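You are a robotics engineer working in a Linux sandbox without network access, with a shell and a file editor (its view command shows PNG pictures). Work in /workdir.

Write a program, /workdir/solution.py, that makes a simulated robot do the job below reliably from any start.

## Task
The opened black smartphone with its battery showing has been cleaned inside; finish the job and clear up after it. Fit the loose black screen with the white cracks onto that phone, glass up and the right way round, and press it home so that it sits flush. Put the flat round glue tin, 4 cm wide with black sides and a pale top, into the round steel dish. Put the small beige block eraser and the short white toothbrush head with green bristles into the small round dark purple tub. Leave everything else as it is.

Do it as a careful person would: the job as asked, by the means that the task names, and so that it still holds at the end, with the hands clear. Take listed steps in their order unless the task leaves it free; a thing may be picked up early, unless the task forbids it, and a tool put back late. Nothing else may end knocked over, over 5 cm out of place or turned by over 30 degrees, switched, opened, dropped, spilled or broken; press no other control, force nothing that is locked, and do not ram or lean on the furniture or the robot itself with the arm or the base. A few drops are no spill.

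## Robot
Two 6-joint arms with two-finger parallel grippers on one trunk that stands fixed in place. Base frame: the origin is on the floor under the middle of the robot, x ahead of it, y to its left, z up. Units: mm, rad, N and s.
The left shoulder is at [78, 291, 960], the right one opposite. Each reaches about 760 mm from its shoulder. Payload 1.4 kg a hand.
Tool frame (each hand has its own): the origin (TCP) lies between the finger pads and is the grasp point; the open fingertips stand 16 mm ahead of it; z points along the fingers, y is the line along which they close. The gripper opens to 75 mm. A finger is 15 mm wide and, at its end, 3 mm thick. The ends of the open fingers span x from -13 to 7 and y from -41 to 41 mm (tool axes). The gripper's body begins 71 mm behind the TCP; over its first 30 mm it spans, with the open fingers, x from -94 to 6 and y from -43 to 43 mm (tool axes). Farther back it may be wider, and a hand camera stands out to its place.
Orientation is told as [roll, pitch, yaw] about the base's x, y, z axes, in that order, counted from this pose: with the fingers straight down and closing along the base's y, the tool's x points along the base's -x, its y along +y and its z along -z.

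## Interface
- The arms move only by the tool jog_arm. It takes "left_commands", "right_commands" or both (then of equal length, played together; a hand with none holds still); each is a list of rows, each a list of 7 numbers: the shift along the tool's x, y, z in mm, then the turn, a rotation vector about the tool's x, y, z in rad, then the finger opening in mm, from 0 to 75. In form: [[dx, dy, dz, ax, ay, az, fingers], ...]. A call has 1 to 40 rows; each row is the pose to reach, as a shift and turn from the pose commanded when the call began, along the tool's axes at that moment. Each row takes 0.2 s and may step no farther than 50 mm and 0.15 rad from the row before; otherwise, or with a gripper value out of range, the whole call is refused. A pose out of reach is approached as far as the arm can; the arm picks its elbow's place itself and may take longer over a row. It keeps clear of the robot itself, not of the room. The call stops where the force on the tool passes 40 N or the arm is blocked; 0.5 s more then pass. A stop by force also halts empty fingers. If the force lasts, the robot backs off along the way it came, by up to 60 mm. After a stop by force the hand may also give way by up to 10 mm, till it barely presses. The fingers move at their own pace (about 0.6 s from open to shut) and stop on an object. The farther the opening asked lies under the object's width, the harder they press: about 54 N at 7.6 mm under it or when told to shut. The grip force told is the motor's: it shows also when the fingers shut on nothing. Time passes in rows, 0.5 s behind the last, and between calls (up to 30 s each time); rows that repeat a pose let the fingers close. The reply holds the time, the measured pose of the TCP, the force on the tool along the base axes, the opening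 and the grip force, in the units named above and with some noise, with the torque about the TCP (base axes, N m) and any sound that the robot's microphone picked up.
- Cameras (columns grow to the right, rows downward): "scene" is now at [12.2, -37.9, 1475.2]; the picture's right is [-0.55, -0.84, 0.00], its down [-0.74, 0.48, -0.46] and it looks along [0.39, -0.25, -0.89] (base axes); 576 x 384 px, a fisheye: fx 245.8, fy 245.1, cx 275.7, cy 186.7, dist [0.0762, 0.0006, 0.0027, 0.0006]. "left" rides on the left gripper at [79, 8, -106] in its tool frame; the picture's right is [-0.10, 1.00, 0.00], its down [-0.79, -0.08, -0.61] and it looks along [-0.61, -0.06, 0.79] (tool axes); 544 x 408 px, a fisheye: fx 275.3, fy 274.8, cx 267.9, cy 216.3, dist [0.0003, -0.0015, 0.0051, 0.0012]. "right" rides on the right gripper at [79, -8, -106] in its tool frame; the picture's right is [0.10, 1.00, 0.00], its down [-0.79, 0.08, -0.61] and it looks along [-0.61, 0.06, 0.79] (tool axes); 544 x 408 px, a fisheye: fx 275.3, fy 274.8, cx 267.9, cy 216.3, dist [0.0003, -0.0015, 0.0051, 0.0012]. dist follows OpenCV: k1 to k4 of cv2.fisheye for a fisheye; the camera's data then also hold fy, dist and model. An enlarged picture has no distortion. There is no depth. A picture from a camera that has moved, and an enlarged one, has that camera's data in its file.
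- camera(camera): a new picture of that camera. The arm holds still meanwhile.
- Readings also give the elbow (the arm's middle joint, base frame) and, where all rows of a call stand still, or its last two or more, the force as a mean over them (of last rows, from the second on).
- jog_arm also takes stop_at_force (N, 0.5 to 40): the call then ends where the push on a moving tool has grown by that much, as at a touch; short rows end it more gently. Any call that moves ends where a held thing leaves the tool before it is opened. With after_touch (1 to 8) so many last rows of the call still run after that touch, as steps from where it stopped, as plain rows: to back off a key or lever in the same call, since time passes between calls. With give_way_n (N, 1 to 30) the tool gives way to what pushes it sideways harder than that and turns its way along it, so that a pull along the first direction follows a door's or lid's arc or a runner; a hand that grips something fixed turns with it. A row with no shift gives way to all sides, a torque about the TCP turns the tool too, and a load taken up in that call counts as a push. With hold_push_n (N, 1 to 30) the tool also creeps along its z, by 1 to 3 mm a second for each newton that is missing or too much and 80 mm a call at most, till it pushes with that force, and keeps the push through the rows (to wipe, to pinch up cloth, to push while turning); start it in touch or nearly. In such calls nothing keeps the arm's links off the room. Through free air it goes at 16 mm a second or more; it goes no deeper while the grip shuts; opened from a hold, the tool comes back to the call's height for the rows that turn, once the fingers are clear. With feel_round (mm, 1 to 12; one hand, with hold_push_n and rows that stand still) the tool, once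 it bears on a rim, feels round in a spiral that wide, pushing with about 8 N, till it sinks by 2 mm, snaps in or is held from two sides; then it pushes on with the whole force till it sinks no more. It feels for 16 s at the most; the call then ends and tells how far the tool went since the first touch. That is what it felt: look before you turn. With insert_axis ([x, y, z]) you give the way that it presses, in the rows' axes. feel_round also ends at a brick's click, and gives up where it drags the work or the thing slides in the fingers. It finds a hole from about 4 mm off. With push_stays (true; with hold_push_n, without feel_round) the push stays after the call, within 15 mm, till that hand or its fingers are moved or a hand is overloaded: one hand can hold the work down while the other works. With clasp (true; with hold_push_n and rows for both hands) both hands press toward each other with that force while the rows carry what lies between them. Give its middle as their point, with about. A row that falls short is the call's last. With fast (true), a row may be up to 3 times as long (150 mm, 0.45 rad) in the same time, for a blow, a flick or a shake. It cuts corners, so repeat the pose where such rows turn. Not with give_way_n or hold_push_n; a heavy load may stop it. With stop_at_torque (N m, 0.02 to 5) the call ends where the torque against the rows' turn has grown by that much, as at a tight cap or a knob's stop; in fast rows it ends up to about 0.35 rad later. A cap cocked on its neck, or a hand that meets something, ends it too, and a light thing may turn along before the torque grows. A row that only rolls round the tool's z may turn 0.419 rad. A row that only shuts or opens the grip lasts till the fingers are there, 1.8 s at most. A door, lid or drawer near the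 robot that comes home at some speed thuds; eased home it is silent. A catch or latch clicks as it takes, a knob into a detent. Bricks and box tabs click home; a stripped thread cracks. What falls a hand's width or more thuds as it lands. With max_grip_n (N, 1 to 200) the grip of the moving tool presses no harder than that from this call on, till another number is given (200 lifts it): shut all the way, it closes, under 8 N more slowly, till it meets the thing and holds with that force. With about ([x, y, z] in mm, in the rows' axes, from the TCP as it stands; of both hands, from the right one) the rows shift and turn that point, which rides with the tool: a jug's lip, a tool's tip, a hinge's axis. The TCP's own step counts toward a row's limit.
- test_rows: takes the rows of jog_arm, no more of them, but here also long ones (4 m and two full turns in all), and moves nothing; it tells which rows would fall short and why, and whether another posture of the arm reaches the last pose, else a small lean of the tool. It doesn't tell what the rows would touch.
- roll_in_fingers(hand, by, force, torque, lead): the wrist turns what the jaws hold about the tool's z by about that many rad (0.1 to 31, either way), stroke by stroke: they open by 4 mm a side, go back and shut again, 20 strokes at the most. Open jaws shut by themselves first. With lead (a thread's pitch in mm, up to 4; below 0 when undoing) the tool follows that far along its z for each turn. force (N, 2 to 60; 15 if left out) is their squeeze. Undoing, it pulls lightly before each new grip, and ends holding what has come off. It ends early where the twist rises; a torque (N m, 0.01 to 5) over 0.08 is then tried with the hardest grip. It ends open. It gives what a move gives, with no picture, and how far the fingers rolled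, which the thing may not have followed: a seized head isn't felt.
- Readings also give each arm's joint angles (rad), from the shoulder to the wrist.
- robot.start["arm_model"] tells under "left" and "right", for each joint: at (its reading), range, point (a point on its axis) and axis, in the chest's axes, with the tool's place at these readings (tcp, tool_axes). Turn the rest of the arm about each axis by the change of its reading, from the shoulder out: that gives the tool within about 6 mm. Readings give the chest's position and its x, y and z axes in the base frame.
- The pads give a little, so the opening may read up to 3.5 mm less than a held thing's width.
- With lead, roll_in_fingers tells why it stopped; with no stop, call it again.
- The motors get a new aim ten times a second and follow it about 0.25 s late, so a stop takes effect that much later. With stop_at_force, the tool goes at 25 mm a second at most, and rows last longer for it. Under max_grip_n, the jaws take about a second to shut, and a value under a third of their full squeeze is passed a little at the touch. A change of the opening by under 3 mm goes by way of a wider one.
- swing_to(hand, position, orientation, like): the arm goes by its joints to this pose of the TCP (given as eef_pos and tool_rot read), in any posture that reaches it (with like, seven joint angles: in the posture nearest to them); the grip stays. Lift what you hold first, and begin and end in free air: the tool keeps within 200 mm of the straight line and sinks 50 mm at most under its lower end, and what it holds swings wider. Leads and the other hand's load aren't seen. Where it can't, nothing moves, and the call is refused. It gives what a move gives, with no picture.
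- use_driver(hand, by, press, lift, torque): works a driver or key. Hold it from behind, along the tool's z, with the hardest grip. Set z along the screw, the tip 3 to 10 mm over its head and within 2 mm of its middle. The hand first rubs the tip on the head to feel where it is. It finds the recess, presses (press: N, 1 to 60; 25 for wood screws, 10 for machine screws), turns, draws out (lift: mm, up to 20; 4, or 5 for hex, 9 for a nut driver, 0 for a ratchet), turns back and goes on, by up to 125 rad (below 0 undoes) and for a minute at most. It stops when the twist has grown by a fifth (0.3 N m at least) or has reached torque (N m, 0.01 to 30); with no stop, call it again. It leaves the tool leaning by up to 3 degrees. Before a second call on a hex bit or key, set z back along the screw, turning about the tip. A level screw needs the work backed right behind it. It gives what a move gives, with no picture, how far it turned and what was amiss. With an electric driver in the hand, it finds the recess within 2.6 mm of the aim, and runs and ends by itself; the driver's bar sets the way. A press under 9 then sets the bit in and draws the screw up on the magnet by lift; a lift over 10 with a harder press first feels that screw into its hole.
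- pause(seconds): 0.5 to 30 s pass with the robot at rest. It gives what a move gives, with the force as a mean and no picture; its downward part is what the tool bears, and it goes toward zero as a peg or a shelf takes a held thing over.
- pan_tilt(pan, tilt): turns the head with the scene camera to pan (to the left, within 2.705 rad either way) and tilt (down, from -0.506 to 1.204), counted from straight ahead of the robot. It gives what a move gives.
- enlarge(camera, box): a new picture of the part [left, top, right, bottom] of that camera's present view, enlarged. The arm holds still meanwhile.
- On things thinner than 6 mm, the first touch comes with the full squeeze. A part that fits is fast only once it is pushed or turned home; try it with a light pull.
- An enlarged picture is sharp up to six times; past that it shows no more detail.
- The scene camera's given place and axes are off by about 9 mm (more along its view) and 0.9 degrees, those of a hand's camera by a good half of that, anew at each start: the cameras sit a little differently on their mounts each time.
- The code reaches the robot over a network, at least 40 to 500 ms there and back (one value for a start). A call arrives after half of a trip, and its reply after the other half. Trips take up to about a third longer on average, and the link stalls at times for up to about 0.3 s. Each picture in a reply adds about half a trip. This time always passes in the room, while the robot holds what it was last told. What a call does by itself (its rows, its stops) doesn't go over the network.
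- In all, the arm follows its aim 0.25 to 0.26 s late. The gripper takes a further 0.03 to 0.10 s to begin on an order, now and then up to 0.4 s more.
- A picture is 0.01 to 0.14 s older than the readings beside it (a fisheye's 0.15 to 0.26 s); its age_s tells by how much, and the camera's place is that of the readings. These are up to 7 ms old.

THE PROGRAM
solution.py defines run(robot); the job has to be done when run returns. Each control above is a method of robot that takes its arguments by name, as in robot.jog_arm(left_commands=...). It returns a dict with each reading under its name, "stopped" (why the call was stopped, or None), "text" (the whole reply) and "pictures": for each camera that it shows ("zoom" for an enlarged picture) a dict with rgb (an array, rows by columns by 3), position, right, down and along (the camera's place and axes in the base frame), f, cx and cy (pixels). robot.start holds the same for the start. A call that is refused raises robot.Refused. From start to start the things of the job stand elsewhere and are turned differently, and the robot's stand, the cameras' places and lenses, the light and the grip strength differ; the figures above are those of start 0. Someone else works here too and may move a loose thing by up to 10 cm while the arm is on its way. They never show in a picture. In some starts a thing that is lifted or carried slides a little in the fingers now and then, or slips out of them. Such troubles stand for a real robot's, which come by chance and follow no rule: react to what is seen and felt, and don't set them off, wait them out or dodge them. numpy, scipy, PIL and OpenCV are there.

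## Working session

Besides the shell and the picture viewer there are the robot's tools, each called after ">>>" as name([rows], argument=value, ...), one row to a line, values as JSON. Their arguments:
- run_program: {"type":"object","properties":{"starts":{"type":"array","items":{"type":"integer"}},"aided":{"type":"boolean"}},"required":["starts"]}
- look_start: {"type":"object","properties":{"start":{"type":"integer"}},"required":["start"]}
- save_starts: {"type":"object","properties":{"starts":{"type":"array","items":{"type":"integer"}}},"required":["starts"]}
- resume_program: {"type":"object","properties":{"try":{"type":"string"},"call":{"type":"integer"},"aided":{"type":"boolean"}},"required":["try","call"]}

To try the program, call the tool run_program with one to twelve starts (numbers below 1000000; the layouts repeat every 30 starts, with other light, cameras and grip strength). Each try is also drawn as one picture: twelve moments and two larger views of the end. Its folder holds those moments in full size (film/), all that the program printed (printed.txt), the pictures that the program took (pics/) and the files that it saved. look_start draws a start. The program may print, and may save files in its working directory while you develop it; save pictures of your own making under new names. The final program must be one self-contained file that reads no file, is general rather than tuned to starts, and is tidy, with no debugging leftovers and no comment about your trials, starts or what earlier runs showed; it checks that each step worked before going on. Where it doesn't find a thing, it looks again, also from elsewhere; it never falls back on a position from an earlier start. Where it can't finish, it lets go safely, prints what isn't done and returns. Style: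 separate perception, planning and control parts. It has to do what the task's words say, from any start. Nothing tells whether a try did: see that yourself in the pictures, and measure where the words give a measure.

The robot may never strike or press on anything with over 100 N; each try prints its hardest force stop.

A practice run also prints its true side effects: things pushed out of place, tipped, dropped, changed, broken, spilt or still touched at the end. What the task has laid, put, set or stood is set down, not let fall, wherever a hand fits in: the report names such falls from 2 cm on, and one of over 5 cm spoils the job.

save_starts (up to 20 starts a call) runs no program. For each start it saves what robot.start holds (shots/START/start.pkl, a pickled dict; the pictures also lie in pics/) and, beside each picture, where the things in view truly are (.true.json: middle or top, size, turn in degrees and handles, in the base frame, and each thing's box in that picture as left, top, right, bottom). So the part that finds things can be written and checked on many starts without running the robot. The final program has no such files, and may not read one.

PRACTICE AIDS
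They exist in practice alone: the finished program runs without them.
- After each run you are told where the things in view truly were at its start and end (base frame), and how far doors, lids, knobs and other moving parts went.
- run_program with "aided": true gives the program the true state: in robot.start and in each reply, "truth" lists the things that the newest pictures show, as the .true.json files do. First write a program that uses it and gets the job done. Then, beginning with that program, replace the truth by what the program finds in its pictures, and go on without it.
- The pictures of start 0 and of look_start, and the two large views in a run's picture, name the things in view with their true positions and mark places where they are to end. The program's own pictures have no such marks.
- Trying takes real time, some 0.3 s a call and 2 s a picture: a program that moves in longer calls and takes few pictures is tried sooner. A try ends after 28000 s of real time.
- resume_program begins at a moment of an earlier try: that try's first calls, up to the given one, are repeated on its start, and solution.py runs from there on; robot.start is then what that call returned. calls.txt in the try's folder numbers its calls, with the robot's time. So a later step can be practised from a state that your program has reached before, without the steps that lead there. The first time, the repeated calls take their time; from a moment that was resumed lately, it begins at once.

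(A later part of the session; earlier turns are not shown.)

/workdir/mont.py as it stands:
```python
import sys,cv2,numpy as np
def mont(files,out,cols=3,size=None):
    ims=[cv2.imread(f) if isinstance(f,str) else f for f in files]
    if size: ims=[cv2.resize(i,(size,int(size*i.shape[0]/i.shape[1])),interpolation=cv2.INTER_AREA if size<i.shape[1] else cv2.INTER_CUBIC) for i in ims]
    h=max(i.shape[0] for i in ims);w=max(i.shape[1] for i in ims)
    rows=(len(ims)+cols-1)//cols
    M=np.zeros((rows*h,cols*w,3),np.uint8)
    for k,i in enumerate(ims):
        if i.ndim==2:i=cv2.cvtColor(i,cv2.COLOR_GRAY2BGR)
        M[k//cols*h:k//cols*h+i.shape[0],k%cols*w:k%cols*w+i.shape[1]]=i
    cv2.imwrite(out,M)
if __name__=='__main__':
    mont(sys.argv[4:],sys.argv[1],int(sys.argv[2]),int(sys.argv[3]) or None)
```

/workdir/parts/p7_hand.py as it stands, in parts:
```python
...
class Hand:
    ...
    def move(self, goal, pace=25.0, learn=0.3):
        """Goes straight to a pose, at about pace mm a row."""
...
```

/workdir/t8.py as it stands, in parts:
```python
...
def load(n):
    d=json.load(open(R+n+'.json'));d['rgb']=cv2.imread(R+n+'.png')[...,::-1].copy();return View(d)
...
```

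>>> resume_program(try="017_start0", call=90, aided=true)

```text
start 0: the program crashed; ended at 150 s after 11 calls; force stops 0; side effects: phone/cap is still touched; picture: runs/018_start0/film.png
truly, at the start (base frame, mm): cracked phone middle [459.0, -44.0, 766.0], turned -93.0 degrees; UV glue tin middle [465.0, 95.0, 768.0], turned -90.0 degrees; screw dish top [658.0, 35.0, 784.0], turned -90.0 degrees; rubber eraser middle [581.0, -55.0, 773.0], turned -90.0 degrees; screw tub middle [386.0, 94.0, 781.0], turned 5.0 degrees; toothbrush head middle [523.0, 94.0, 769.0], turned -43.0 degrees; tape wad middle [391.0, 292.0, 761.0], turned -90.0 degrees; abrasive pad middle [408.0, -363.0, 767.0], turned -91.0 degrees; data plug middle [391.0, -330.0, 768.0], turned 165.0 degrees; backlight panel middle [476.0, 225.0, 761.0], turned -177.0 degrees; glue crumb middle [397.0, -269.0, 764.0], turned -90.0 degrees; laminator power switch middle [347.0, 425.0, 809.0], turned to -12.0 degrees (shut -12.0, open 12.0); back film middle [469.0, -346.0, 766.0], turned -90.0 degrees; cracked screen middle [383.0, -40.0, 765.0], turned -92.0 degrees; flux syringe plunger middle [437.0, -290.0, 766.0], slid to 0.0 (shut 0.0, open 19.0); steel tweezers arm middle [463.0, -308.0, 767.0], turned to 3.0 degrees (shut 3.0, open 0.0)
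truly, at the end (base frame, mm): cracked phone middle [463.0, -44.0, 766.0], turned -94.0 degrees; UV glue tin middle [465.0, 95.0, 768.0], turned -90.0 degrees; screw dish top [658.0, 35.0, 784.0], turned -90.0 degrees; rubber eraser middle [581.0, -55.0, 773.0], turned -90.0 degrees; screw tub middle [386.0, 94.0, 781.0], turned 5.0 degrees; toothbrush head middle [523.0, 94.0, 769.0], turned -43.0 degrees; cracked screen middle [463.0, -44.0, 771.0], turned -94.0 degrees; phone battery middle [463.0, -54.0, 766.0], turned -93.0 degrees; plastic disc middle [541.0, -30.0, 763.0], turned -90.0 degrees; eject pin middle [554.0, -47.0, 763.0], turned 100.0 degrees; camera bezel middle [547.0, 4.0, 764.0], turned -90.0 degrees; moisture tab middle [571.0, -41.0, 763.0], turned -102.0 degrees; liner strip middle [568.0, -65.0, 763.0], turned -90.0 degrees; plastic pry disc middle [570.0, -21.0, 766.0], turned -90.0 degrees; memory card middle [561.0, -84.0, 763.0], turned -90.0 degrees; pull tab middle [571.0, -2.0, 763.0], turned -90.0 degrees
truly, parts that move: laminator power switch turns from -12 (shut) to 12 (open) degrees: -12 at the start, -12 to -12 on the way, -12 at the end; flux syringe plunger slides from 0 (shut) to 19 (open) mm: 0 at the start, 0 to 0 on the way, 0 at the end; steel tweezers arm turns from 3 (shut) to 0 (open) degrees: 3 at the start, 3 to 3 on the way, 3 at the end; laminator lid turns from 0 (shut) to 100 (open) degrees: -0 at the start, -0 to -0 on the way, -0 at the end; laminator start button slides from 0 (shut) to 2 (open) mm: -0 at the start, -0 to -0 on the way, -0 at the end; black tweezers arm turns from 3 (shut) to 0 (open) degrees: 3 at the start, 3 to 3 on the way, 3 at the end; glue syringe plunger slides from 0 (shut) to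 19 (open) mm: 0 at the start, 0 to 0 on the way, 0 at the end
8.3] [-0.017, -0.004, 1.447] [2.7, 3.4, 9.8] ["right joints allow a turn about the tool's z of: [2.967, -1.222]"] [(' phone', [461.0, -44.0, 766.0], -94.0, 0, [763.0, 770.0]), ('screen', [461.0, -44.0, 771.0], -94.0, 0, [770.0, 772.0])]
12 [464.1, -48.8, 787.7] [-0.019, -0.003, 1.447] [2.6, 2.5, 12.1] ["right joints allow a turn about the tool's z of: [2.967, -1.222]"] [(' phone', [461.0, -44.0, 766.0], -94.0, 0, [763.0, 770.0]), ('screen', [461.0, -44.0, 771.0], -94.0, 0, [770.0, 772.0])]
18 [464.2, -48.5, 787.0] [-0.023, 0.0, 1.449] [-2.2, -0.4, 17.7] ["right joints allow a turn about the tool's z of: [2.967, -1.222]"] [(' phone', [462.0, -44.0, 766.0], -94.0, 0, [763.0, 770.0]), ('screen', [462.0, -44.0, 771.0], -94.0, 0, [770.0, 772.0])]
24 [464.5, -48.0, 786.1] [-0.028, 0.009, 1.451] [-8.9, -4.1, 22.9] ["right joints allow a turn about the tool's z of: [2.967, -1.222]"] [(' phone', [462.0, -44.0, 766.0], -93.0, 0, [763.0, 770.0]), ('screen', [462.0, -44.0, 771.0], -94.0, 0, [770.0, 772.0])]
30 [464.8, -47.9, 785.4] [-0.035, 0.019, 1.452] [-7.5, -2.4, 28.6] ["right joints allow a turn about the tool's z of: [2.967, -1.222]"] [(' phone', [463.0, -44.0, 766.0], -93.0, 0, [763.0, 770.0]), ('screen', [463.0, -44.0, 771.0], -94.0, 0, [770.0, 772.0])]
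still [464.9, -47.9, 785.4] [-0.035, 0.019, 1.452] [-6.9, -2.2, 29.0] ["right joints allow a turn about the tool's z of: [2.967, -1.222]"] [(' phone', [463.0, -44.0, 766.0], -93.0, 0, [763.0, 770.0]), ('screen', [463.0, -44.0, 771.0], -94.0, 0, [770.0, 772.0])]
up [465.6, -48.1, 787.3] [-0.04, 0.016, 1.452] [2.6, 3.4, 17.7] ["right joints allow a turn about the tool's z of: [2.967, -1.222]"] [(' phone', [463.0, -44.0, 766.0], -94.0, 0, [763.0, 770.0]), ('screen', [463.0, -44.0, 771.0], -94.0, 0, [770.0, 772.0])]
Traceback (most recent call last):
  File "solution.py", line 12, in run
    show('pic',robot.camera(camera='right'))
    ~~~~^^^^^^^^^^^^^^^^^^^^^^^^^^^^^^^^^^^^
  File "solution.py", line 4, in show
    print(t,r['right_eef_pos'],r['right_tool_rot'],r['right_ft_force'],extra,[(t['name'][-6:],t.get('centre'),t.get('yaw'),t.get('tilt'),t.get('foot_top_z')) for t in r.get('truth',[]) if t['name'] in('cracked phone','cracked screen')])
            ~^^^^^^^^^^^^^^^^^
KeyError: 'right_eef_pos'
```

```bash
cd /workdir; sed 's/\["right joints allow[^]]*\]"\]//' runs/018_start0/printed.txt | head -7; ls runs/018_start0/pics | tail -4
```

```text
dict_keys(['stopped', 'text', 'clock', 'left_eef_pos', 'left_tool_rot', 'left_ft_force', 'left_wrist_torque', 'left_width', 'left_grasp_force', 'left_joint angles', 'left_elbow', 'right_eef_pos', 'right_tool_rot', 'right_ft_force', 'right_wrist_torque', 'right_width', 'right_grasp_force', 'right_joint angles', 'right_elbow', 'chest position', 'chest axes', 'head pan, tilt', 'taken', 'truth', 'pictures', 'arm_model'])
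shut [460.9, -51.2, 807.0] [0.002, 0.012, 1.447] [-2.3, -2.6, -1.3]  [(' phone', [461.0, -44.0, 766.0], -94.0, 0, [763.0, 770.0]), ('screen', [461.0, -45.0, 771.0], -94.0, 0, [770.0, 772.0])]
touch [464.1, -48.9, 798.5] [-0.014, -0.003, 1.447] [2.3, 1.2, 2.2]  [(' phone', [461.0, -44.0, 766.0], -94.0, 0, [763.0, 770.0]), ('screen', [461.0, -45.0, 771.0], -94.0, 0, [770.0, 772.0])]
4 [464.0, -48.4, 788.9] [-0.016, -0.005, 1.447] [4.5, 3.6, 5.2] ["right joints allow a turn about the tool's z of: [2.967, -1.222]", 'heard: snap'] [(' phone', [461.0, -44.0, 766.0], -94.0, 0, [763.0, 770.0]), ('screen', [461.0, -44.0, 771.0], -94.0, 0, [770.0, 772.0])]
8 [464.3, -48.7, 788.3] [-0.017, -0.004, 1.447] [2.7, 3.4, 9.8]  [(' phone', [461.0, -44.0, 766.0], -94.0, 0, [763.0, 770.0]), ('screen', [461.0, -44.0, 771.0], -94.0, 0, [770.0, 772.0])]
12 [464.1, -48.8, 787.7] [-0.019, -0.003, 1.447] [2.6, 2.5, 12.1]  [(' phone', [461.0, -44.0, 766.0], -94.0, 0, [763.0, 770.0]), ('screen', [461.0, -44.0, 771.0], -94.0, 0, [770.0, 772.0])]
18 [464.2, -48.5, 787.0] [-0.023, 0.0, 1.449] [-2.2, -0.4, 17.7]  [(' phone', [462.0, -44.0, 766.0], -94.0, 0, [763.0, 770.0]), ('screen', [462.0, -44.0, 771.0], -94.0, 0, [770.0, 772.0])]
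109_right.json
109_right.png
123_right.json
123_right.png
```

```bash
cd /workdir
cat > solution.py <<'E'
def run(robot):
    def show(t,r):
        extra=[l for l in r['text'].split('\n') if not l.startswith(('clock','left_','right','chest','head pan'))]
        print(t,r['right_eef_pos'],r['right_ft_force'],extra,[(t.get('centre'),t.get('yaw'),t.get('foot_top_z')) for t in r.get('truth',[]) if t['name'] in('cracked phone','cracked screen')])
    J=lambda rows,**k:robot.jog_arm(right_commands=rows,**k)
    show('off',J([[3,2,0,0,0,0,55],[7,4,0,0,0,0,55]]))
    show('down',J([[0,0,z,0,0,0,55] for z in (3,5,7)]))
    show('open',J([[0,0,0,0,0,0,75]]*3))
    show('up',J([[0,0,-z,0,0,0,75] for z in (8,16,20)]))
    show('shut',J([[0,0,0,0,0,0,40]]*3))
    show('touch',J([[0,0,0,0,0,0,40]]*15,hold_push_n=3))
    for i in range(8):
        show(i,J([[-1.5,-0.8,0,0,0,0,40]]*2,hold_push_n=3))
E
```

```text
(no output)
```

>>> resume_program(try="017_start0", call=77, aided=true)

```text
start 0: the program ran to its end; ended at 136 s after 14 calls; force stops 0; side effects: phone/cap is still touched; picture: runs/019_start0/film.png
truly, at the start (base frame, mm): cracked phone middle [459.0, -44.0, 766.0], turned -93.0 degrees; UV glue tin middle [465.0, 95.0, 768.0], turned -90.0 degrees; screw dish top [658.0, 35.0, 784.0], turned -90.0 degrees; rubber eraser middle [581.0, -55.0, 773.0], turned -90.0 degrees; screw tub middle [386.0, 94.0, 781.0], turned 5.0 degrees; toothbrush head middle [523.0, 94.0, 769.0], turned -43.0 degrees; tape wad middle [391.0, 292.0, 761.0], turned -90.0 degrees; abrasive pad middle [408.0, -363.0, 767.0], turned -91.0 degrees; data plug middle [391.0, -330.0, 768.0], turned 165.0 degrees; backlight panel middle [476.0, 225.0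, 761.0], turned -177.0 degrees; glue crumb middle [397.0, -269.0, 764.0], turned -90.0 degrees; laminator power switch middle [347.0, 425.0, 809.0], turned to -12.0 degrees (shut -12.0, open 12.0); back film middle [469.0, -346.0, 766.0], turned -90.0 degrees; cracked screen middle [383.0, -40.0, 765.0], turned -92.0 degrees; flux syringe plunger middle [437.0, -290.0, 766.0], slid to 0.0 (shut 0.0, open 19.0); steel tweezers arm middle [463.0, -308.0, 767.0], turned to 3.0 degrees (shut 3.0, open 0.0)
truly, at the end (base frame, mm): cracked phone middle [461.0, -44.0, 766.0], turned -94.0 degrees; UV glue tin middle [465.0, 95.0, 768.0], turned -90.0 degrees; screw dish top [658.0, 35.0, 784.0], turned -90.0 degrees; rubber eraser middle [581.0, -55.0, 773.0], turned -90.0 degrees; screw tub middle [386.0, 94.0, 781.0], turned 5.0 degrees; toothbrush head middle [523.0, 94.0, 769.0], turned -43.0 degrees; cracked screen middle [461.0, -44.0, 771.0], turned -94.0 degrees; phone battery middle [461.0, -54.0, 766.0], turned -93.0 degrees; plastic disc middle [541.0, -30.0, 763.0], turned -90.0 degrees; eject pin middle [554.0, -47.0, 763.0], turned 100.0 degrees; camera bezel middle [547.0, 4.0, 764.0], turned -90.0 degrees; memory card middle [561.0, -84.0, 763.0], turned -90.0 degrees; liner strip middle [568.0, -65.0, 763.0], turned -90.0 degrees; moisture tab middle [571.0, -41.0, 763.0], turned -102.0 degrees; plastic pry disc middle [570.0, -21.0, 766.0], turned -90.0 degrees; glue tab middle [571.0, -88.0, 763.0], turned -90.0 degrees
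truly, parts that move: laminator power switch turns from -12 (shut) to 12 (open) degrees: -12 at the start, -12 to -12 on the way, -12 at the end; flux syringe plunger slides from 0 (shut) to 19 (open) mm: 0 at the start, 0 to 0 on the way, 0 at the end; steel tweezers arm turns from 3 (shut) to 0 (open) degrees: 3 at the start, 3 to 3 on the way, 3 at the end; laminator lid turns from 0 (shut) to 100 (open) degrees: -0 at the start, -0 to -0 on the way, -0 at the end; laminator start button slides from 0 (shut) to 2 (open) mm: -0 at the start, -0 to -0 on the way, -0 at the end; black tweezers arm turns from 3 (shut) to 0 (open) degrees: 3 at the start, 3 to 3 on the way, 3 at the end; glue syringe plunger slides from 0 (shut) to 19 (open) mm: 0 at the start, 0 to 0 on the way, 0 at the end
off [457.7, -54.6, 788.1] [5.7, 4.8, 0.2] [] [([461.0, -44.0, 766.0], -94.0, [763.0, 770.0]), ([460.0, -45.0, 774.0], -94.0, [770.0, 778.0])]
down [457.6, -54.4, 787.7] [2.3, 0.9, 2.3] [] [([461.0, -44.0, 766.0], -94.0, [763.0, 770.0]), ([460.0, -45.0, 774.0], -94.0, [770.0, 778.0])]
open [458.9, -54.4, 787.9] [0.8, 0.1, 0.9] [] [([461.0, -44.0, 766.0], -94.0, [763.0, 770.0]), ([460.0, -45.0, 771.0], -94.0, [770.0, 772.0])]
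up [449.8, -61.6, 792.2] [0.6, 1.0, -3.0] [] [([461.0, -44.0, 766.0], -94.0, [763.0, 770.0]), ([460.0, -45.0, 771.0], -94.0, [770.0, 772.0])]
shut [452.2, -60.3, 797.1] [3.4, 1.7, -0.1] [] [([461.0, -44.0, 766.0], -94.0, [763.0, 770.0]), ([460.0, -45.0, 771.0], -94.0, [770.0, 772.0])]
touch [457.4, -55.8, 789.0] [2.3, 0.8, 5.2] ['heard: snap'] [([461.0, -44.0, 766.0], -94.0, [763.0, 770.0]), ([461.0, -44.0, 771.0], -94.0, [770.0, 772.0])]
0 [457.3, -55.5, 788.9] [-3.4, -2.3, 4.5] [] [([461.0, -44.0, 766.0], -93.0, [763.0, 770.0]), ([461.0, -44.0, 771.0], -94.0, [770.0, 772.0])]
1 [457.3, -55.3, 788.8] [-5.8, -3.8, 4.7] [] [([461.0, -44.0, 766.0], -93.0, [763.0, 770.0]), ([461.0, -44.0, 771.0], -94.0, [770.0, 772.0])]
2 [457.1, -54.6, 788.8] [-6.0, -3.1, 5.7] [] [([461.0, -44.0, 766.0], -93.0, [763.0, 770.0]), ([461.0, -44.0, 771.0], -94.0, [770.0, 772.0])]
3 [457.1, -54.3, 788.7] [-6.2, -3.9, 5.7] [] [([461.0, -44.0, 766.0], -93.0, [763.0, 770.0]), ([461.0, -44.0, 771.0], -94.0, [770.0, 772.0])]
4 [457.2, -54.1, 788.5] [-6.0, -4.5, 6.3] [] [([461.0, -44.0, 766.0], -93.0, [763.0, 770.0]), ([461.0, -44.0, 771.0], -94.0, [770.0, 772.0])]
5 [457.2, -53.8, 788.5] [-5.8, -3.6, 5.5] [] [([461.0, -44.0, 766.0], -93.0, [763.0, 770.0]), ([461.0, -44.0, 771.0], -94.0, [770.0, 772.0])]
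6 [457.3, -53.6, 788.4] [-6.5, -4.7, 5.7] [] [([461.0, -44.0, 766.0], -93.0, [763.0, 770.0]), ([461.0, -44.0, 771.0], -94.0, [770.0, 772.0])]
7 [457.4, -53.2, 788.6] [-6.5, -4.0, 5.9] [] [([461.0, -44.0, 766.0], -94.0, [763.0, 770.0]), ([461.0, -44.0, 771.0], -94.0, [770.0, 772.0])]
```

```bash
cd /workdir; head -7 runs/019_start0/printed.txt
```

```text
off [457.7, -54.6, 788.1] [5.7, 4.8, 0.2] [] [([461.0, -44.0, 766.0], -94.0, [763.0, 770.0]), ([460.0, -45.0, 774.0], -94.0, [770.0, 778.0])]
down [457.6, -54.4, 787.7] [2.3, 0.9, 2.3] [] [([461.0, -44.0, 766.0], -94.0, [763.0, 770.0]), ([460.0, -45.0, 774.0], -94.0, [770.0, 778.0])]
open [458.9, -54.4, 787.9] [0.8, 0.1, 0.9] [] [([461.0, -44.0, 766.0], -94.0, [763.0, 770.0]), ([460.0, -45.0, 771.0], -94.0, [770.0, 772.0])]
up [449.8, -61.6, 792.2] [0.6, 1.0, -3.0] [] [([461.0, -44.0, 766.0], -94.0, [763.0, 770.0]), ([460.0, -45.0, 771.0], -94.0, [770.0, 772.0])]
shut [452.2, -60.3, 797.1] [3.4, 1.7, -0.1] [] [([461.0, -44.0, 766.0], -94.0, [763.0, 770.0]), ([460.0, -45.0, 771.0], -94.0, [770.0, 772.0])]
touch [457.4, -55.8, 789.0] [2.3, 0.8, 5.2] ['heard: snap'] [([461.0, -44.0, 766.0], -94.0, [763.0, 770.0]), ([461.0, -44.0, 771.0], -94.0, [770.0, 772.0])]
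0 [457.3, -55.5, 788.9] [-3.4, -2.3, 4.5] [] [([461.0, -44.0, 766.0], -93.0, [763.0, 770.0]), ([461.0, -44.0, 771.0], -94.0, [770.0, 772.0])]
```

```bash
cd /workdir
python3 - <<E
from dev import *
import json
seen={}
for s in range(30):
    t=json.load(open('shots/%d/pics/000_scene.true.json'%s));t=t if isinstance(t,list) else t.get('things',t)
    p=[x for x in t if x['name']=='cracked phone']
    if p: seen.setdefault(tuple(p[0]['centre'][:2]),[]).append(s)
print(seen)
log=pickle.load(open('runs/009_start0/log.pkl','rb'));print(log.keys())
al={}
for k,v in log.items():
    if isinstance(v,list):
        for it in v:
            for x in (it if isinstance(it,(list,tuple)) else [it]):
                if isinstance(x,dict):
                    for t in x.get('truth',[]) or []: al[t['name']]=t
for n,t in al.items():
    c=t.get('centre') or t.get('top')
    if np.hypot(c[0]-581,c[1]+55)<60 or np.hypot(c[0]-523,c[1]-94)<70 or np.hypot(c[0]-658,c[1]-35)<110: print(n,c,t.get('size'),t.get('yaw'),t.get('foot_top_z'))
print([ (type(x).__name__ if not isinstance(x,str) else x) for x in log['hand'][0]] if 'hand' in log else '', len(log.get('hand',[])))
E
```

```text
{(459.0, -44.0): [0, 1, 3, 6, 11, 12, 14, 18, 19, 20, 22], (409.0, -44.0): [2, 8, 9, 21, 23, 26], (459.0, -94.0): [4, 7, 10, 13, 16, 17], (459.0, 6.0): [5, 15, 24, 27], (409.0, 6.0): [25, 28, 29]}
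dict_keys(['start', 'hand', 'fing', 'scene', 'truth', 'tiles'])
UV glue tin [465.0, 95.0, 768.0] [42.0, 42.0, 11.0] -90.0 [763.0, 774.0]
screw dish [658.0, 35.0, 784.0] [94.0, 94.0] -90.0 None
toothbrush head [523.0, 94.0, 769.0] [63.0, 14.0, 13.0] -43.0 [763.0, 776.0]
plastic disc [541.0, -30.0, 763.0] [25.0, 18.0, 1.0] -90.0 [763.0, 764.0]
plastic pry disc [570.0, -21.0, 766.0] [23.0, 25.0, 2.0] -90.0 [763.0, 769.0]
round pry pick [563.0, 38.0, 764.0] [25.0, 26.0, 1.0] -90.0 [763.0, 764.0]
rubber eraser [581.0, -55.0, 773.0] [25.0, 22.0, 9.0] -90.0 [767.0, 779.0]
eject pin [554.0, -47.0, 763.0] [5.0, 16.0, 1.0] 100.0 [763.0, 764.0]
memory card [561.0, -84.0, 763.0] [18.0, 10.0, 1.0] -90.0 [763.0, 764.0]
port bracket [603.0, -54.0, 768.0] [15.0, 7.0, 3.0] -92.0 [763.0, 773.0]
thermal pad [579.0, -78.0, 768.0] [9.0, 16.0, 2.0] -90.0 [767.0, 769.0]
moisture tab [571.0, -41.0, 763.0] [13.0, 14.0, 1.0] -102.0 [763.0, 764.0]
liner strip [568.0, -65.0, 763.0] [11.0, 6.0, 1.0] -90.0 [763.0, 764.0]
mesh cover [605.0, -36.0, 765.0] [12.0, 9.0, 1.0] -90.0 [764.0, 765.0]
shield can [600.0, -33.0, 764.0] [14.0, 15.0, 1.0] -90.0 [763.0, 764.0]
copper flex [619.0, -69.0, 771.0] [26.0, 7.0, 1.0] -90.0 [770.0, 771.0]
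antenna flex [590.0, -81.0, 763.0] [27.0, 4.0, 1.0] -90.0 [763.0, 764.0]
side key [497.0, 137.0, 766.0] [9.0, 4.0, 2.0] -90.0 [765.0, 766.0]
charging port flex [534.0, 116.0, 766.0] [12.0, 31.0, 3.0] -118.0 [762.0, 769.0]
frame clip [541.0, 127.0, 765.0] [7.0, 11.0, 1.0] -90.0 [765.0, 766.0]
circuit strip [566.0, 83.0, 763.0] [20.0, 7.0, 1.0] -90.0 [763.0, 764.0]
lens ring [569.0, 113.0, 764.0] [13.0, 13.0, 3.0] -90.0 [763.0, 766.0]
plastic shim [570.0, 18.0, 764.0] [12.0, 12.0, 2.0] -90.0 [763.0, 764.0]
warranty label [596.0, 84.0, 763.0] [11.0, 9.0, 1.0] -90.0 [763.0, 764.0]
antenna strip [589.0, 50.0, 763.0] [23.0, 4.0, 1.0] -90.0 [763.0, 764.0]
earthing clip [595.0, 66.0, 766.0] [6.0, 11.0, 2.0] -90.0 [763.0, 769.0]
connector cover [599.0, 99.0, 763.0] [14.0, 17.0, 1.0] -90.0 [763.0, 764.0]
steel parts dish [658.0, 35.0, 791.0] [150.0, 146.0, 42.0] -90.0 [770.0, 812.0]
black tape scrap [605.0, 27.0, 767.0] [14.0, 6.0, 1.0] -84.0 [764.0, 770.0]
glue strip [606.0, 39.0, 763.0] [20.0, 4.0, 1.0] -90.0 [763.0, 764.0]
label scrap [603.0, 55.0, 765.0] [10.0, 11.0, 1.0] -90.0 [764.0, 765.0]
camera module [603.0, 16.0, 767.0] [10.0, 10.0, 4.0] -66.0 [763.0, 771.0]
metal clip [601.0, 56.0, 764.0] [10.0, 10.0, 2.0] -90.0 [763.0, 764.0]
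plastic clip [596.0, 33.0, 764.0] [32.0, 12.0, 3.0] -90.0 [763.0, 766.0]
mesh gasket [606.0, -3.0, 765.0] [16.0, 5.0, 1.0] -90.0 [764.0, 765.0]
['pair', 'right', 'dict', 'dict', 'dict'] 7
```

```bash
cd /workdir && ls parts && cat mk.sh && cat parts/p0_geom.py parts/p1_view.py parts/p2_outline.py
```

```text
base0.py
e1.py
e2.py
e3.py
e4.py
e5.py
e6.py
e7.py
p0_geom.py
p1_view.py
p2_outline.py
p3_locate.py
p5_arm.py
p7_hand.py
x_debug.py
#!/bin/bash
cd /workdir; cat parts/p[0-9]*.py parts/x_debug.py "$@" > solution.py; python3 -m py_compile solution.py
import cv2
import numpy as np
from scipy.ndimage import gaussian_filter1d, map_coordinates
from scipy.optimize import least_squares
from scipy.spatial.transform import Rotation


# ======================================================================
# Geometry
# ======================================================================

DOWN = np.diag([-1.0, 1.0, -1.0])


def pose(rotation=None, position=(0, 0, 0)):
    result = np.eye(4)
    if rotation is not None:
        result[:3, :3] = rotation
    result[:3, 3] = position
    return result


def inverse(frame):
    return pose(frame[:3, :3].T, -frame[:3, :3].T @ frame[:3, 3])


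def turn(vector):
    return cv2.Rodrigues(np.asarray(vector, float))[0]


def turn_vector(rotation):
    return Rotation.from_matrix(rotation).as_rotvec()


def step(six):
    """The pose made of a shift (first three numbers) and a rotation vector."""
    return pose(turn(six[3:]), six[:3])


def apply(frame, points):
    return np.asarray(points, float) @ frame[:3, :3].T + frame[:3, 3]


def level(x, y, z, yaw=0.0):
    return pose(turn([0, 0, yaw]), (x, y, z))


def yaw_of(frame):
    return float(np.arctan2(frame[1, 0], frame[0, 0]))


def wrap(angle, period=2 * np.pi):
    return (angle + period / 2) % period - period / 2


def heading(angle):
    return np.array([np.cos(angle), np.sin(angle), 0.0])


def pointing(yaw, tilt=0.0, lean=0.0):
    """Tool axes: fingers down, tilted forward about the closing line, leant sideways, then yawed."""
    return turn([0, 0, yaw]) @ turn([lean, 0, 0]) @ turn([0, -tilt, 0]) @ DOWN


# ======================================================================
# Perception: cameras
# ======================================================================

class View:
    """A picture with its lens and the camera's pose."""

    def __init__(self, picture):
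        self.rgb = np.asarray(picture["rgb"], np.uint8)
        self.focal = np.array([picture["f"], picture.get("fy", picture["f"])], float)
        self.dist = picture.get("dist") if picture.get("model") == "fisheye" else None
        self.centre = np.array([picture["cx"], picture["cy"]], float) - (0 if self.dist is None else 0.5)
        axes = np.array([picture["right"], picture["down"], picture["along"]], float).T
        self.pose = pose(Rotation.from_matrix(axes).as_matrix(), picture["position"])
        self.usable = np.ones(self.rgb.shape[:2], np.uint8)

    def _bend(self, angle):
        return 1 + sum(k * angle ** (2 * i + 2) for i, k in enumerate(self.dist))

    def pixels(self, local):
        """Pixels of points given in the camera's own axes."""
        if self.dist is None:
            flat = local[..., :2] / np.maximum(local[..., 2:], 1e-3)
        else:
            radius = np.maximum(np.hypot(local[..., 0], local[..., 1]), 1e-9)
            angle = np.arctan2(radius, local[..., 2])
            flat = local[..., :2] * (angle * self._bend(angle) / radius)[..., None]
        return flat * self.focal + self.centre

    def project(self, points):
        return self.pixels(apply(inverse(self.pose), points))

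    def rays(self, pixels):
        """Unit directions of pixels in the camera's own axes."""
        flat = (np.asarray(pixels, float) - self.centre) / self.focal
        radius = np.maximum(np.linalg.norm(flat, axis=-1, keepdims=True), 1e-9)
        if self.dist is None:
            angle = np.arctan(radius)
        else:
            angle = radius
            for _ in range(12):
                angle = radius / self._bend(angle)
        return np.concatenate([flat / radius * np.sin(angle), np.cos(angle)], axis=-1)

    def on_plane(self, pixels, z):
        rays = self.rays(pixels) @ self.pose[:3, :3].T
        return self.pose[:3, 3] + rays * ((z - self.pose[2, 3]) / rays[..., 2])[..., None]

    def sees(self, pixels):
        height, width = self.usable.shape
        u, v = np.round(np.clip(pixels, -1, 1e4)).astype(int).T
        inside = (u > 0) & (u < width - 1) & (v > 0) & (v < height - 1)
        return inside & (self.usable[np.clip(v, 0, height - 1), np.clip(u, 0, width - 1)] > 0)

    def colours(self, pixels):
        where = [pixels[..., 1], pixels[..., 0]]
        return np.stack([map_coordinates(self.rgb[..., c], where, order=1, mode="nearest", output=float)
                         for c in range(3)], axis=-1)


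class Plan:
    """The bench as seen from straight above: views laid out on the level plane at height z."""

    def __init__(self, views, centre, half, z, grain):
        self.z, self.grain = z, grain
        half = np.broadcast_to(half, 2)
        self.origin = np.asarray(centre[:2], float) - half
        columns, rows = np.round(2 * half / grain).astype(int)
        points = self.places(np.stack(np.meshgrid(np.arange(columns), np.arange(rows)), axis=-1))
        total, weights = np.zeros((rows, columns, 3), np.float32), np.zeros((rows, columns), np.float32)
        for view in views:
            pixels = view.project(points).astype(np.float32)
            inside = cv2.distanceTransform(np.pad(view.usable, 1), cv2.DIST_L2, 3)[1:-1, 1:-1]
            weight = cv2.remap(np.clip(inside - 2, 0, 25), pixels, None, cv2.INTER_LINEAR)
            span = np.median(np.linalg.norm(np.diff(pixels, axis=1), axis=2)[weight[:, 1:] > 0]) if weight[:, 1:].any() else 0
            rgb = cv2.GaussianBlur(view.rgb, (0, 0), 0.4 * span) if span > 1.3 else view.rgb
            total += cv2.remap(rgb, pixels, None, cv2.INTER_LINEAR) * weight[..., None]
            weights += weight
        self.seen = weights > 0
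        self.rgb = total / np.maximum(weights, 1e-6)[..., None]

    def places(self, cells):
        flat = self.origin + np.asarray(cells, float) * self.grain
        return np.concatenate([flat, np.full(flat.shape[:-1] + (1,), self.z)], axis=-1)

    def cells(self, points):
        return (np.asarray(points, float)[..., :2] - self.origin) / self.grain


# ======================================================================
# Perception: fitting known outlines to edges
# ======================================================================

class Outline:
    """Points along a thing's visible edges, with the way along and the way out at each."""

    def __init__(self, points, along, outward):
        self.points, self.along, self.outward = (np.asarray(a, float) for a in (points, along, outward))

    @classmethod
    def polyline(cls, corners, outward, spacing=1.5):
        points, along = [], []
        for a, b in zip(np.asarray(corners, float), np.asarray(corners, float)[1:]):
            count = max(1, int(np.linalg.norm(b - a) / spacing))
            points += [a + (b - a) * (i + 0.5) / count for i in range(count)]
            along += [(b - a) / np.linalg.norm(b - a)] * count
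        return cls(points, along, [outward] * len(points))

    @classmethod
    def ellipse(cls, length, width, count=96):
        angle = np.linspace(0, 2 * np.pi, count, endpoint=False)
        c, s, zero = np.cos(angle), np.sin(angle), np.zeros(count)
        return cls(np.c_[c * length / 2, s * width / 2, zero], np.c_[-s, c, zero], np.c_[c, s, zero])

    @classmethod
    def rectangle(cls, length, width, corner):
        """The four straight sides of a rectangle with rounded corners."""
        a, b = length / 2, width / 2
        sides = []
        for sign in (1, -1):
            sides.append(cls.polyline([(corner - a, sign * b, 0), (a - corner, sign * b, 0)], (0, sign, 0), 2.0))
            sides.append(cls.polyline([(sign * a, corner - b, 0), (sign * a, b - corner, 0)], (sign, 0, 0), 1.0))
        return cls.joined(sides)

    @classmethod
    def joined(cls, parts):
        return cls(*(np.vstack([getattr(p, name) for p in parts]) for name in ("points", "along", "outward")))

    def where(self, keep):
        return Outline(self.points[keep], self.along[keep], self.outward[keep])


def find_edges(view, outline, frame, reach, outside):
    """Seeks the edge near each point of an outline whose pose in the camera's axes is frame.

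    outside maps colours to a number that rises when leaving the thing; with None, any edge counts.
    Returns the edge's pixel, its normal, its strength, and whether the point is in view.
    """
    spot = view.pixels(apply(frame, outline.points))
    along = view.pixels(apply(frame, outline.points + 0.2 * outline.along)) - spot
    along /= np.linalg.norm(along, axis=1, keepdims=True) + 1e-9
    normal = along[:, ::-1] * [1, -1]
    outward = view.pixels(apply(frame, outline.points + 0.2 * outline.outward)) - spot
    normal *= np.where(np.sum(normal * outward, axis=1) < 0, -1, 1)[:, None]
    offsets = np.arange(-reach - 3, reach + 3.01, 0.5)
    lines = spot[:, None] + offsets[:, None] * normal[:, None]
    colours = np.mean([view.colours(lines + side * along[:, None]) for side in (-1.2, 0, 1.2)], axis=0)
    if outside is None:
        slope = np.linalg.norm(gaussian_filter1d(colours, 2.0, axis=1, order=1), axis=2)
    else:
        slope = gaussian_filter1d(outside(colours), 2.0, axis=1, order=1)
    nearness = np.where(np.abs(offsets) <= reach, 1 - 0.5 * (offsets / reach) ** 2, 0)
    best = np.clip(np.argmax(slope * nearness, axis=1), 1, len(offsets) - 2)
    rows = np.arange(len(best))
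    before, peak, after = slope[rows, best - 1], slope[rows, best], slope[rows, best + 1]
    shift = np.clip(0.5 * (before - after) / np.minimum(before - 2 * peak + after, -1e-6), -1, 1)
    edge = spot + (offsets[best] + 0.5 * shift)[:, None] * normal
    return edge, normal, peak, view.sees(spot) & view.sees(edge)


def fit_outline(sightings, frame, spread, reaches, outside, least=1.5):
    """Moves a thing's pose till its outline lies on the edges in (view, outline) pairs.

    spread says how far the pose may be off, as a shift and turn in the thing's own axes;
    reaches are the search widths in mm. Returns the pose and the share of the outline found.
    """
    change = np.zeros(6)
    cameras = [inverse(view.pose) @ frame for view, _ in sightings]
    share = 0.0
    for reach in reaches:
        found, shown = [], 0
        for camera, (view, outline) in zip(cameras, sightings):
            scale = view.focal[0] / np.linalg.norm(apply(camera, outline.points), axis=1).mean()
            edge, normal, strength, seen = find_edges(
                view, outline, camera @ step(change), max(reach * scale, 2.0), outside)
            good = seen & (strength > least)
            shown += seen.sum()
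            found.append((view, camera, outline.points[good], edge[good], normal[good], scale))
        if sum(len(item[2]) for item in found) < 12:
            return frame, 0.0

        def misses(six):
            return np.concatenate([np.sum((view.pixels(apply(camera @ step(six), points)) - edge) * normal, axis=1)
                                   for view, camera, points, edge, normal, _ in found])

        noise = np.concatenate([np.full(len(item[2]), max(0.4, 0.1 * reach * item[5])) for item in found])
        for _ in range(4):
            weight = 1 / (3 * noise * np.sqrt(1 + (misses(change) / (2 * noise)) ** 2) ** 2)
            change = least_squares(lambda six: np.r_[misses(six) * weight, six / spread], change,
                                   x_scale=spread, max_nfev=3).x
        share = float(np.sum(np.abs(misses(change)) < 1.2) / max(shown, 1))
    return frame @ step(change), share


def brightness(colours):
    return colours.mean(axis=-1)


def cyanness(colours):
    return (colours[..., 1] + colours[..., 2]) / 2 - colours[..., 0]
```

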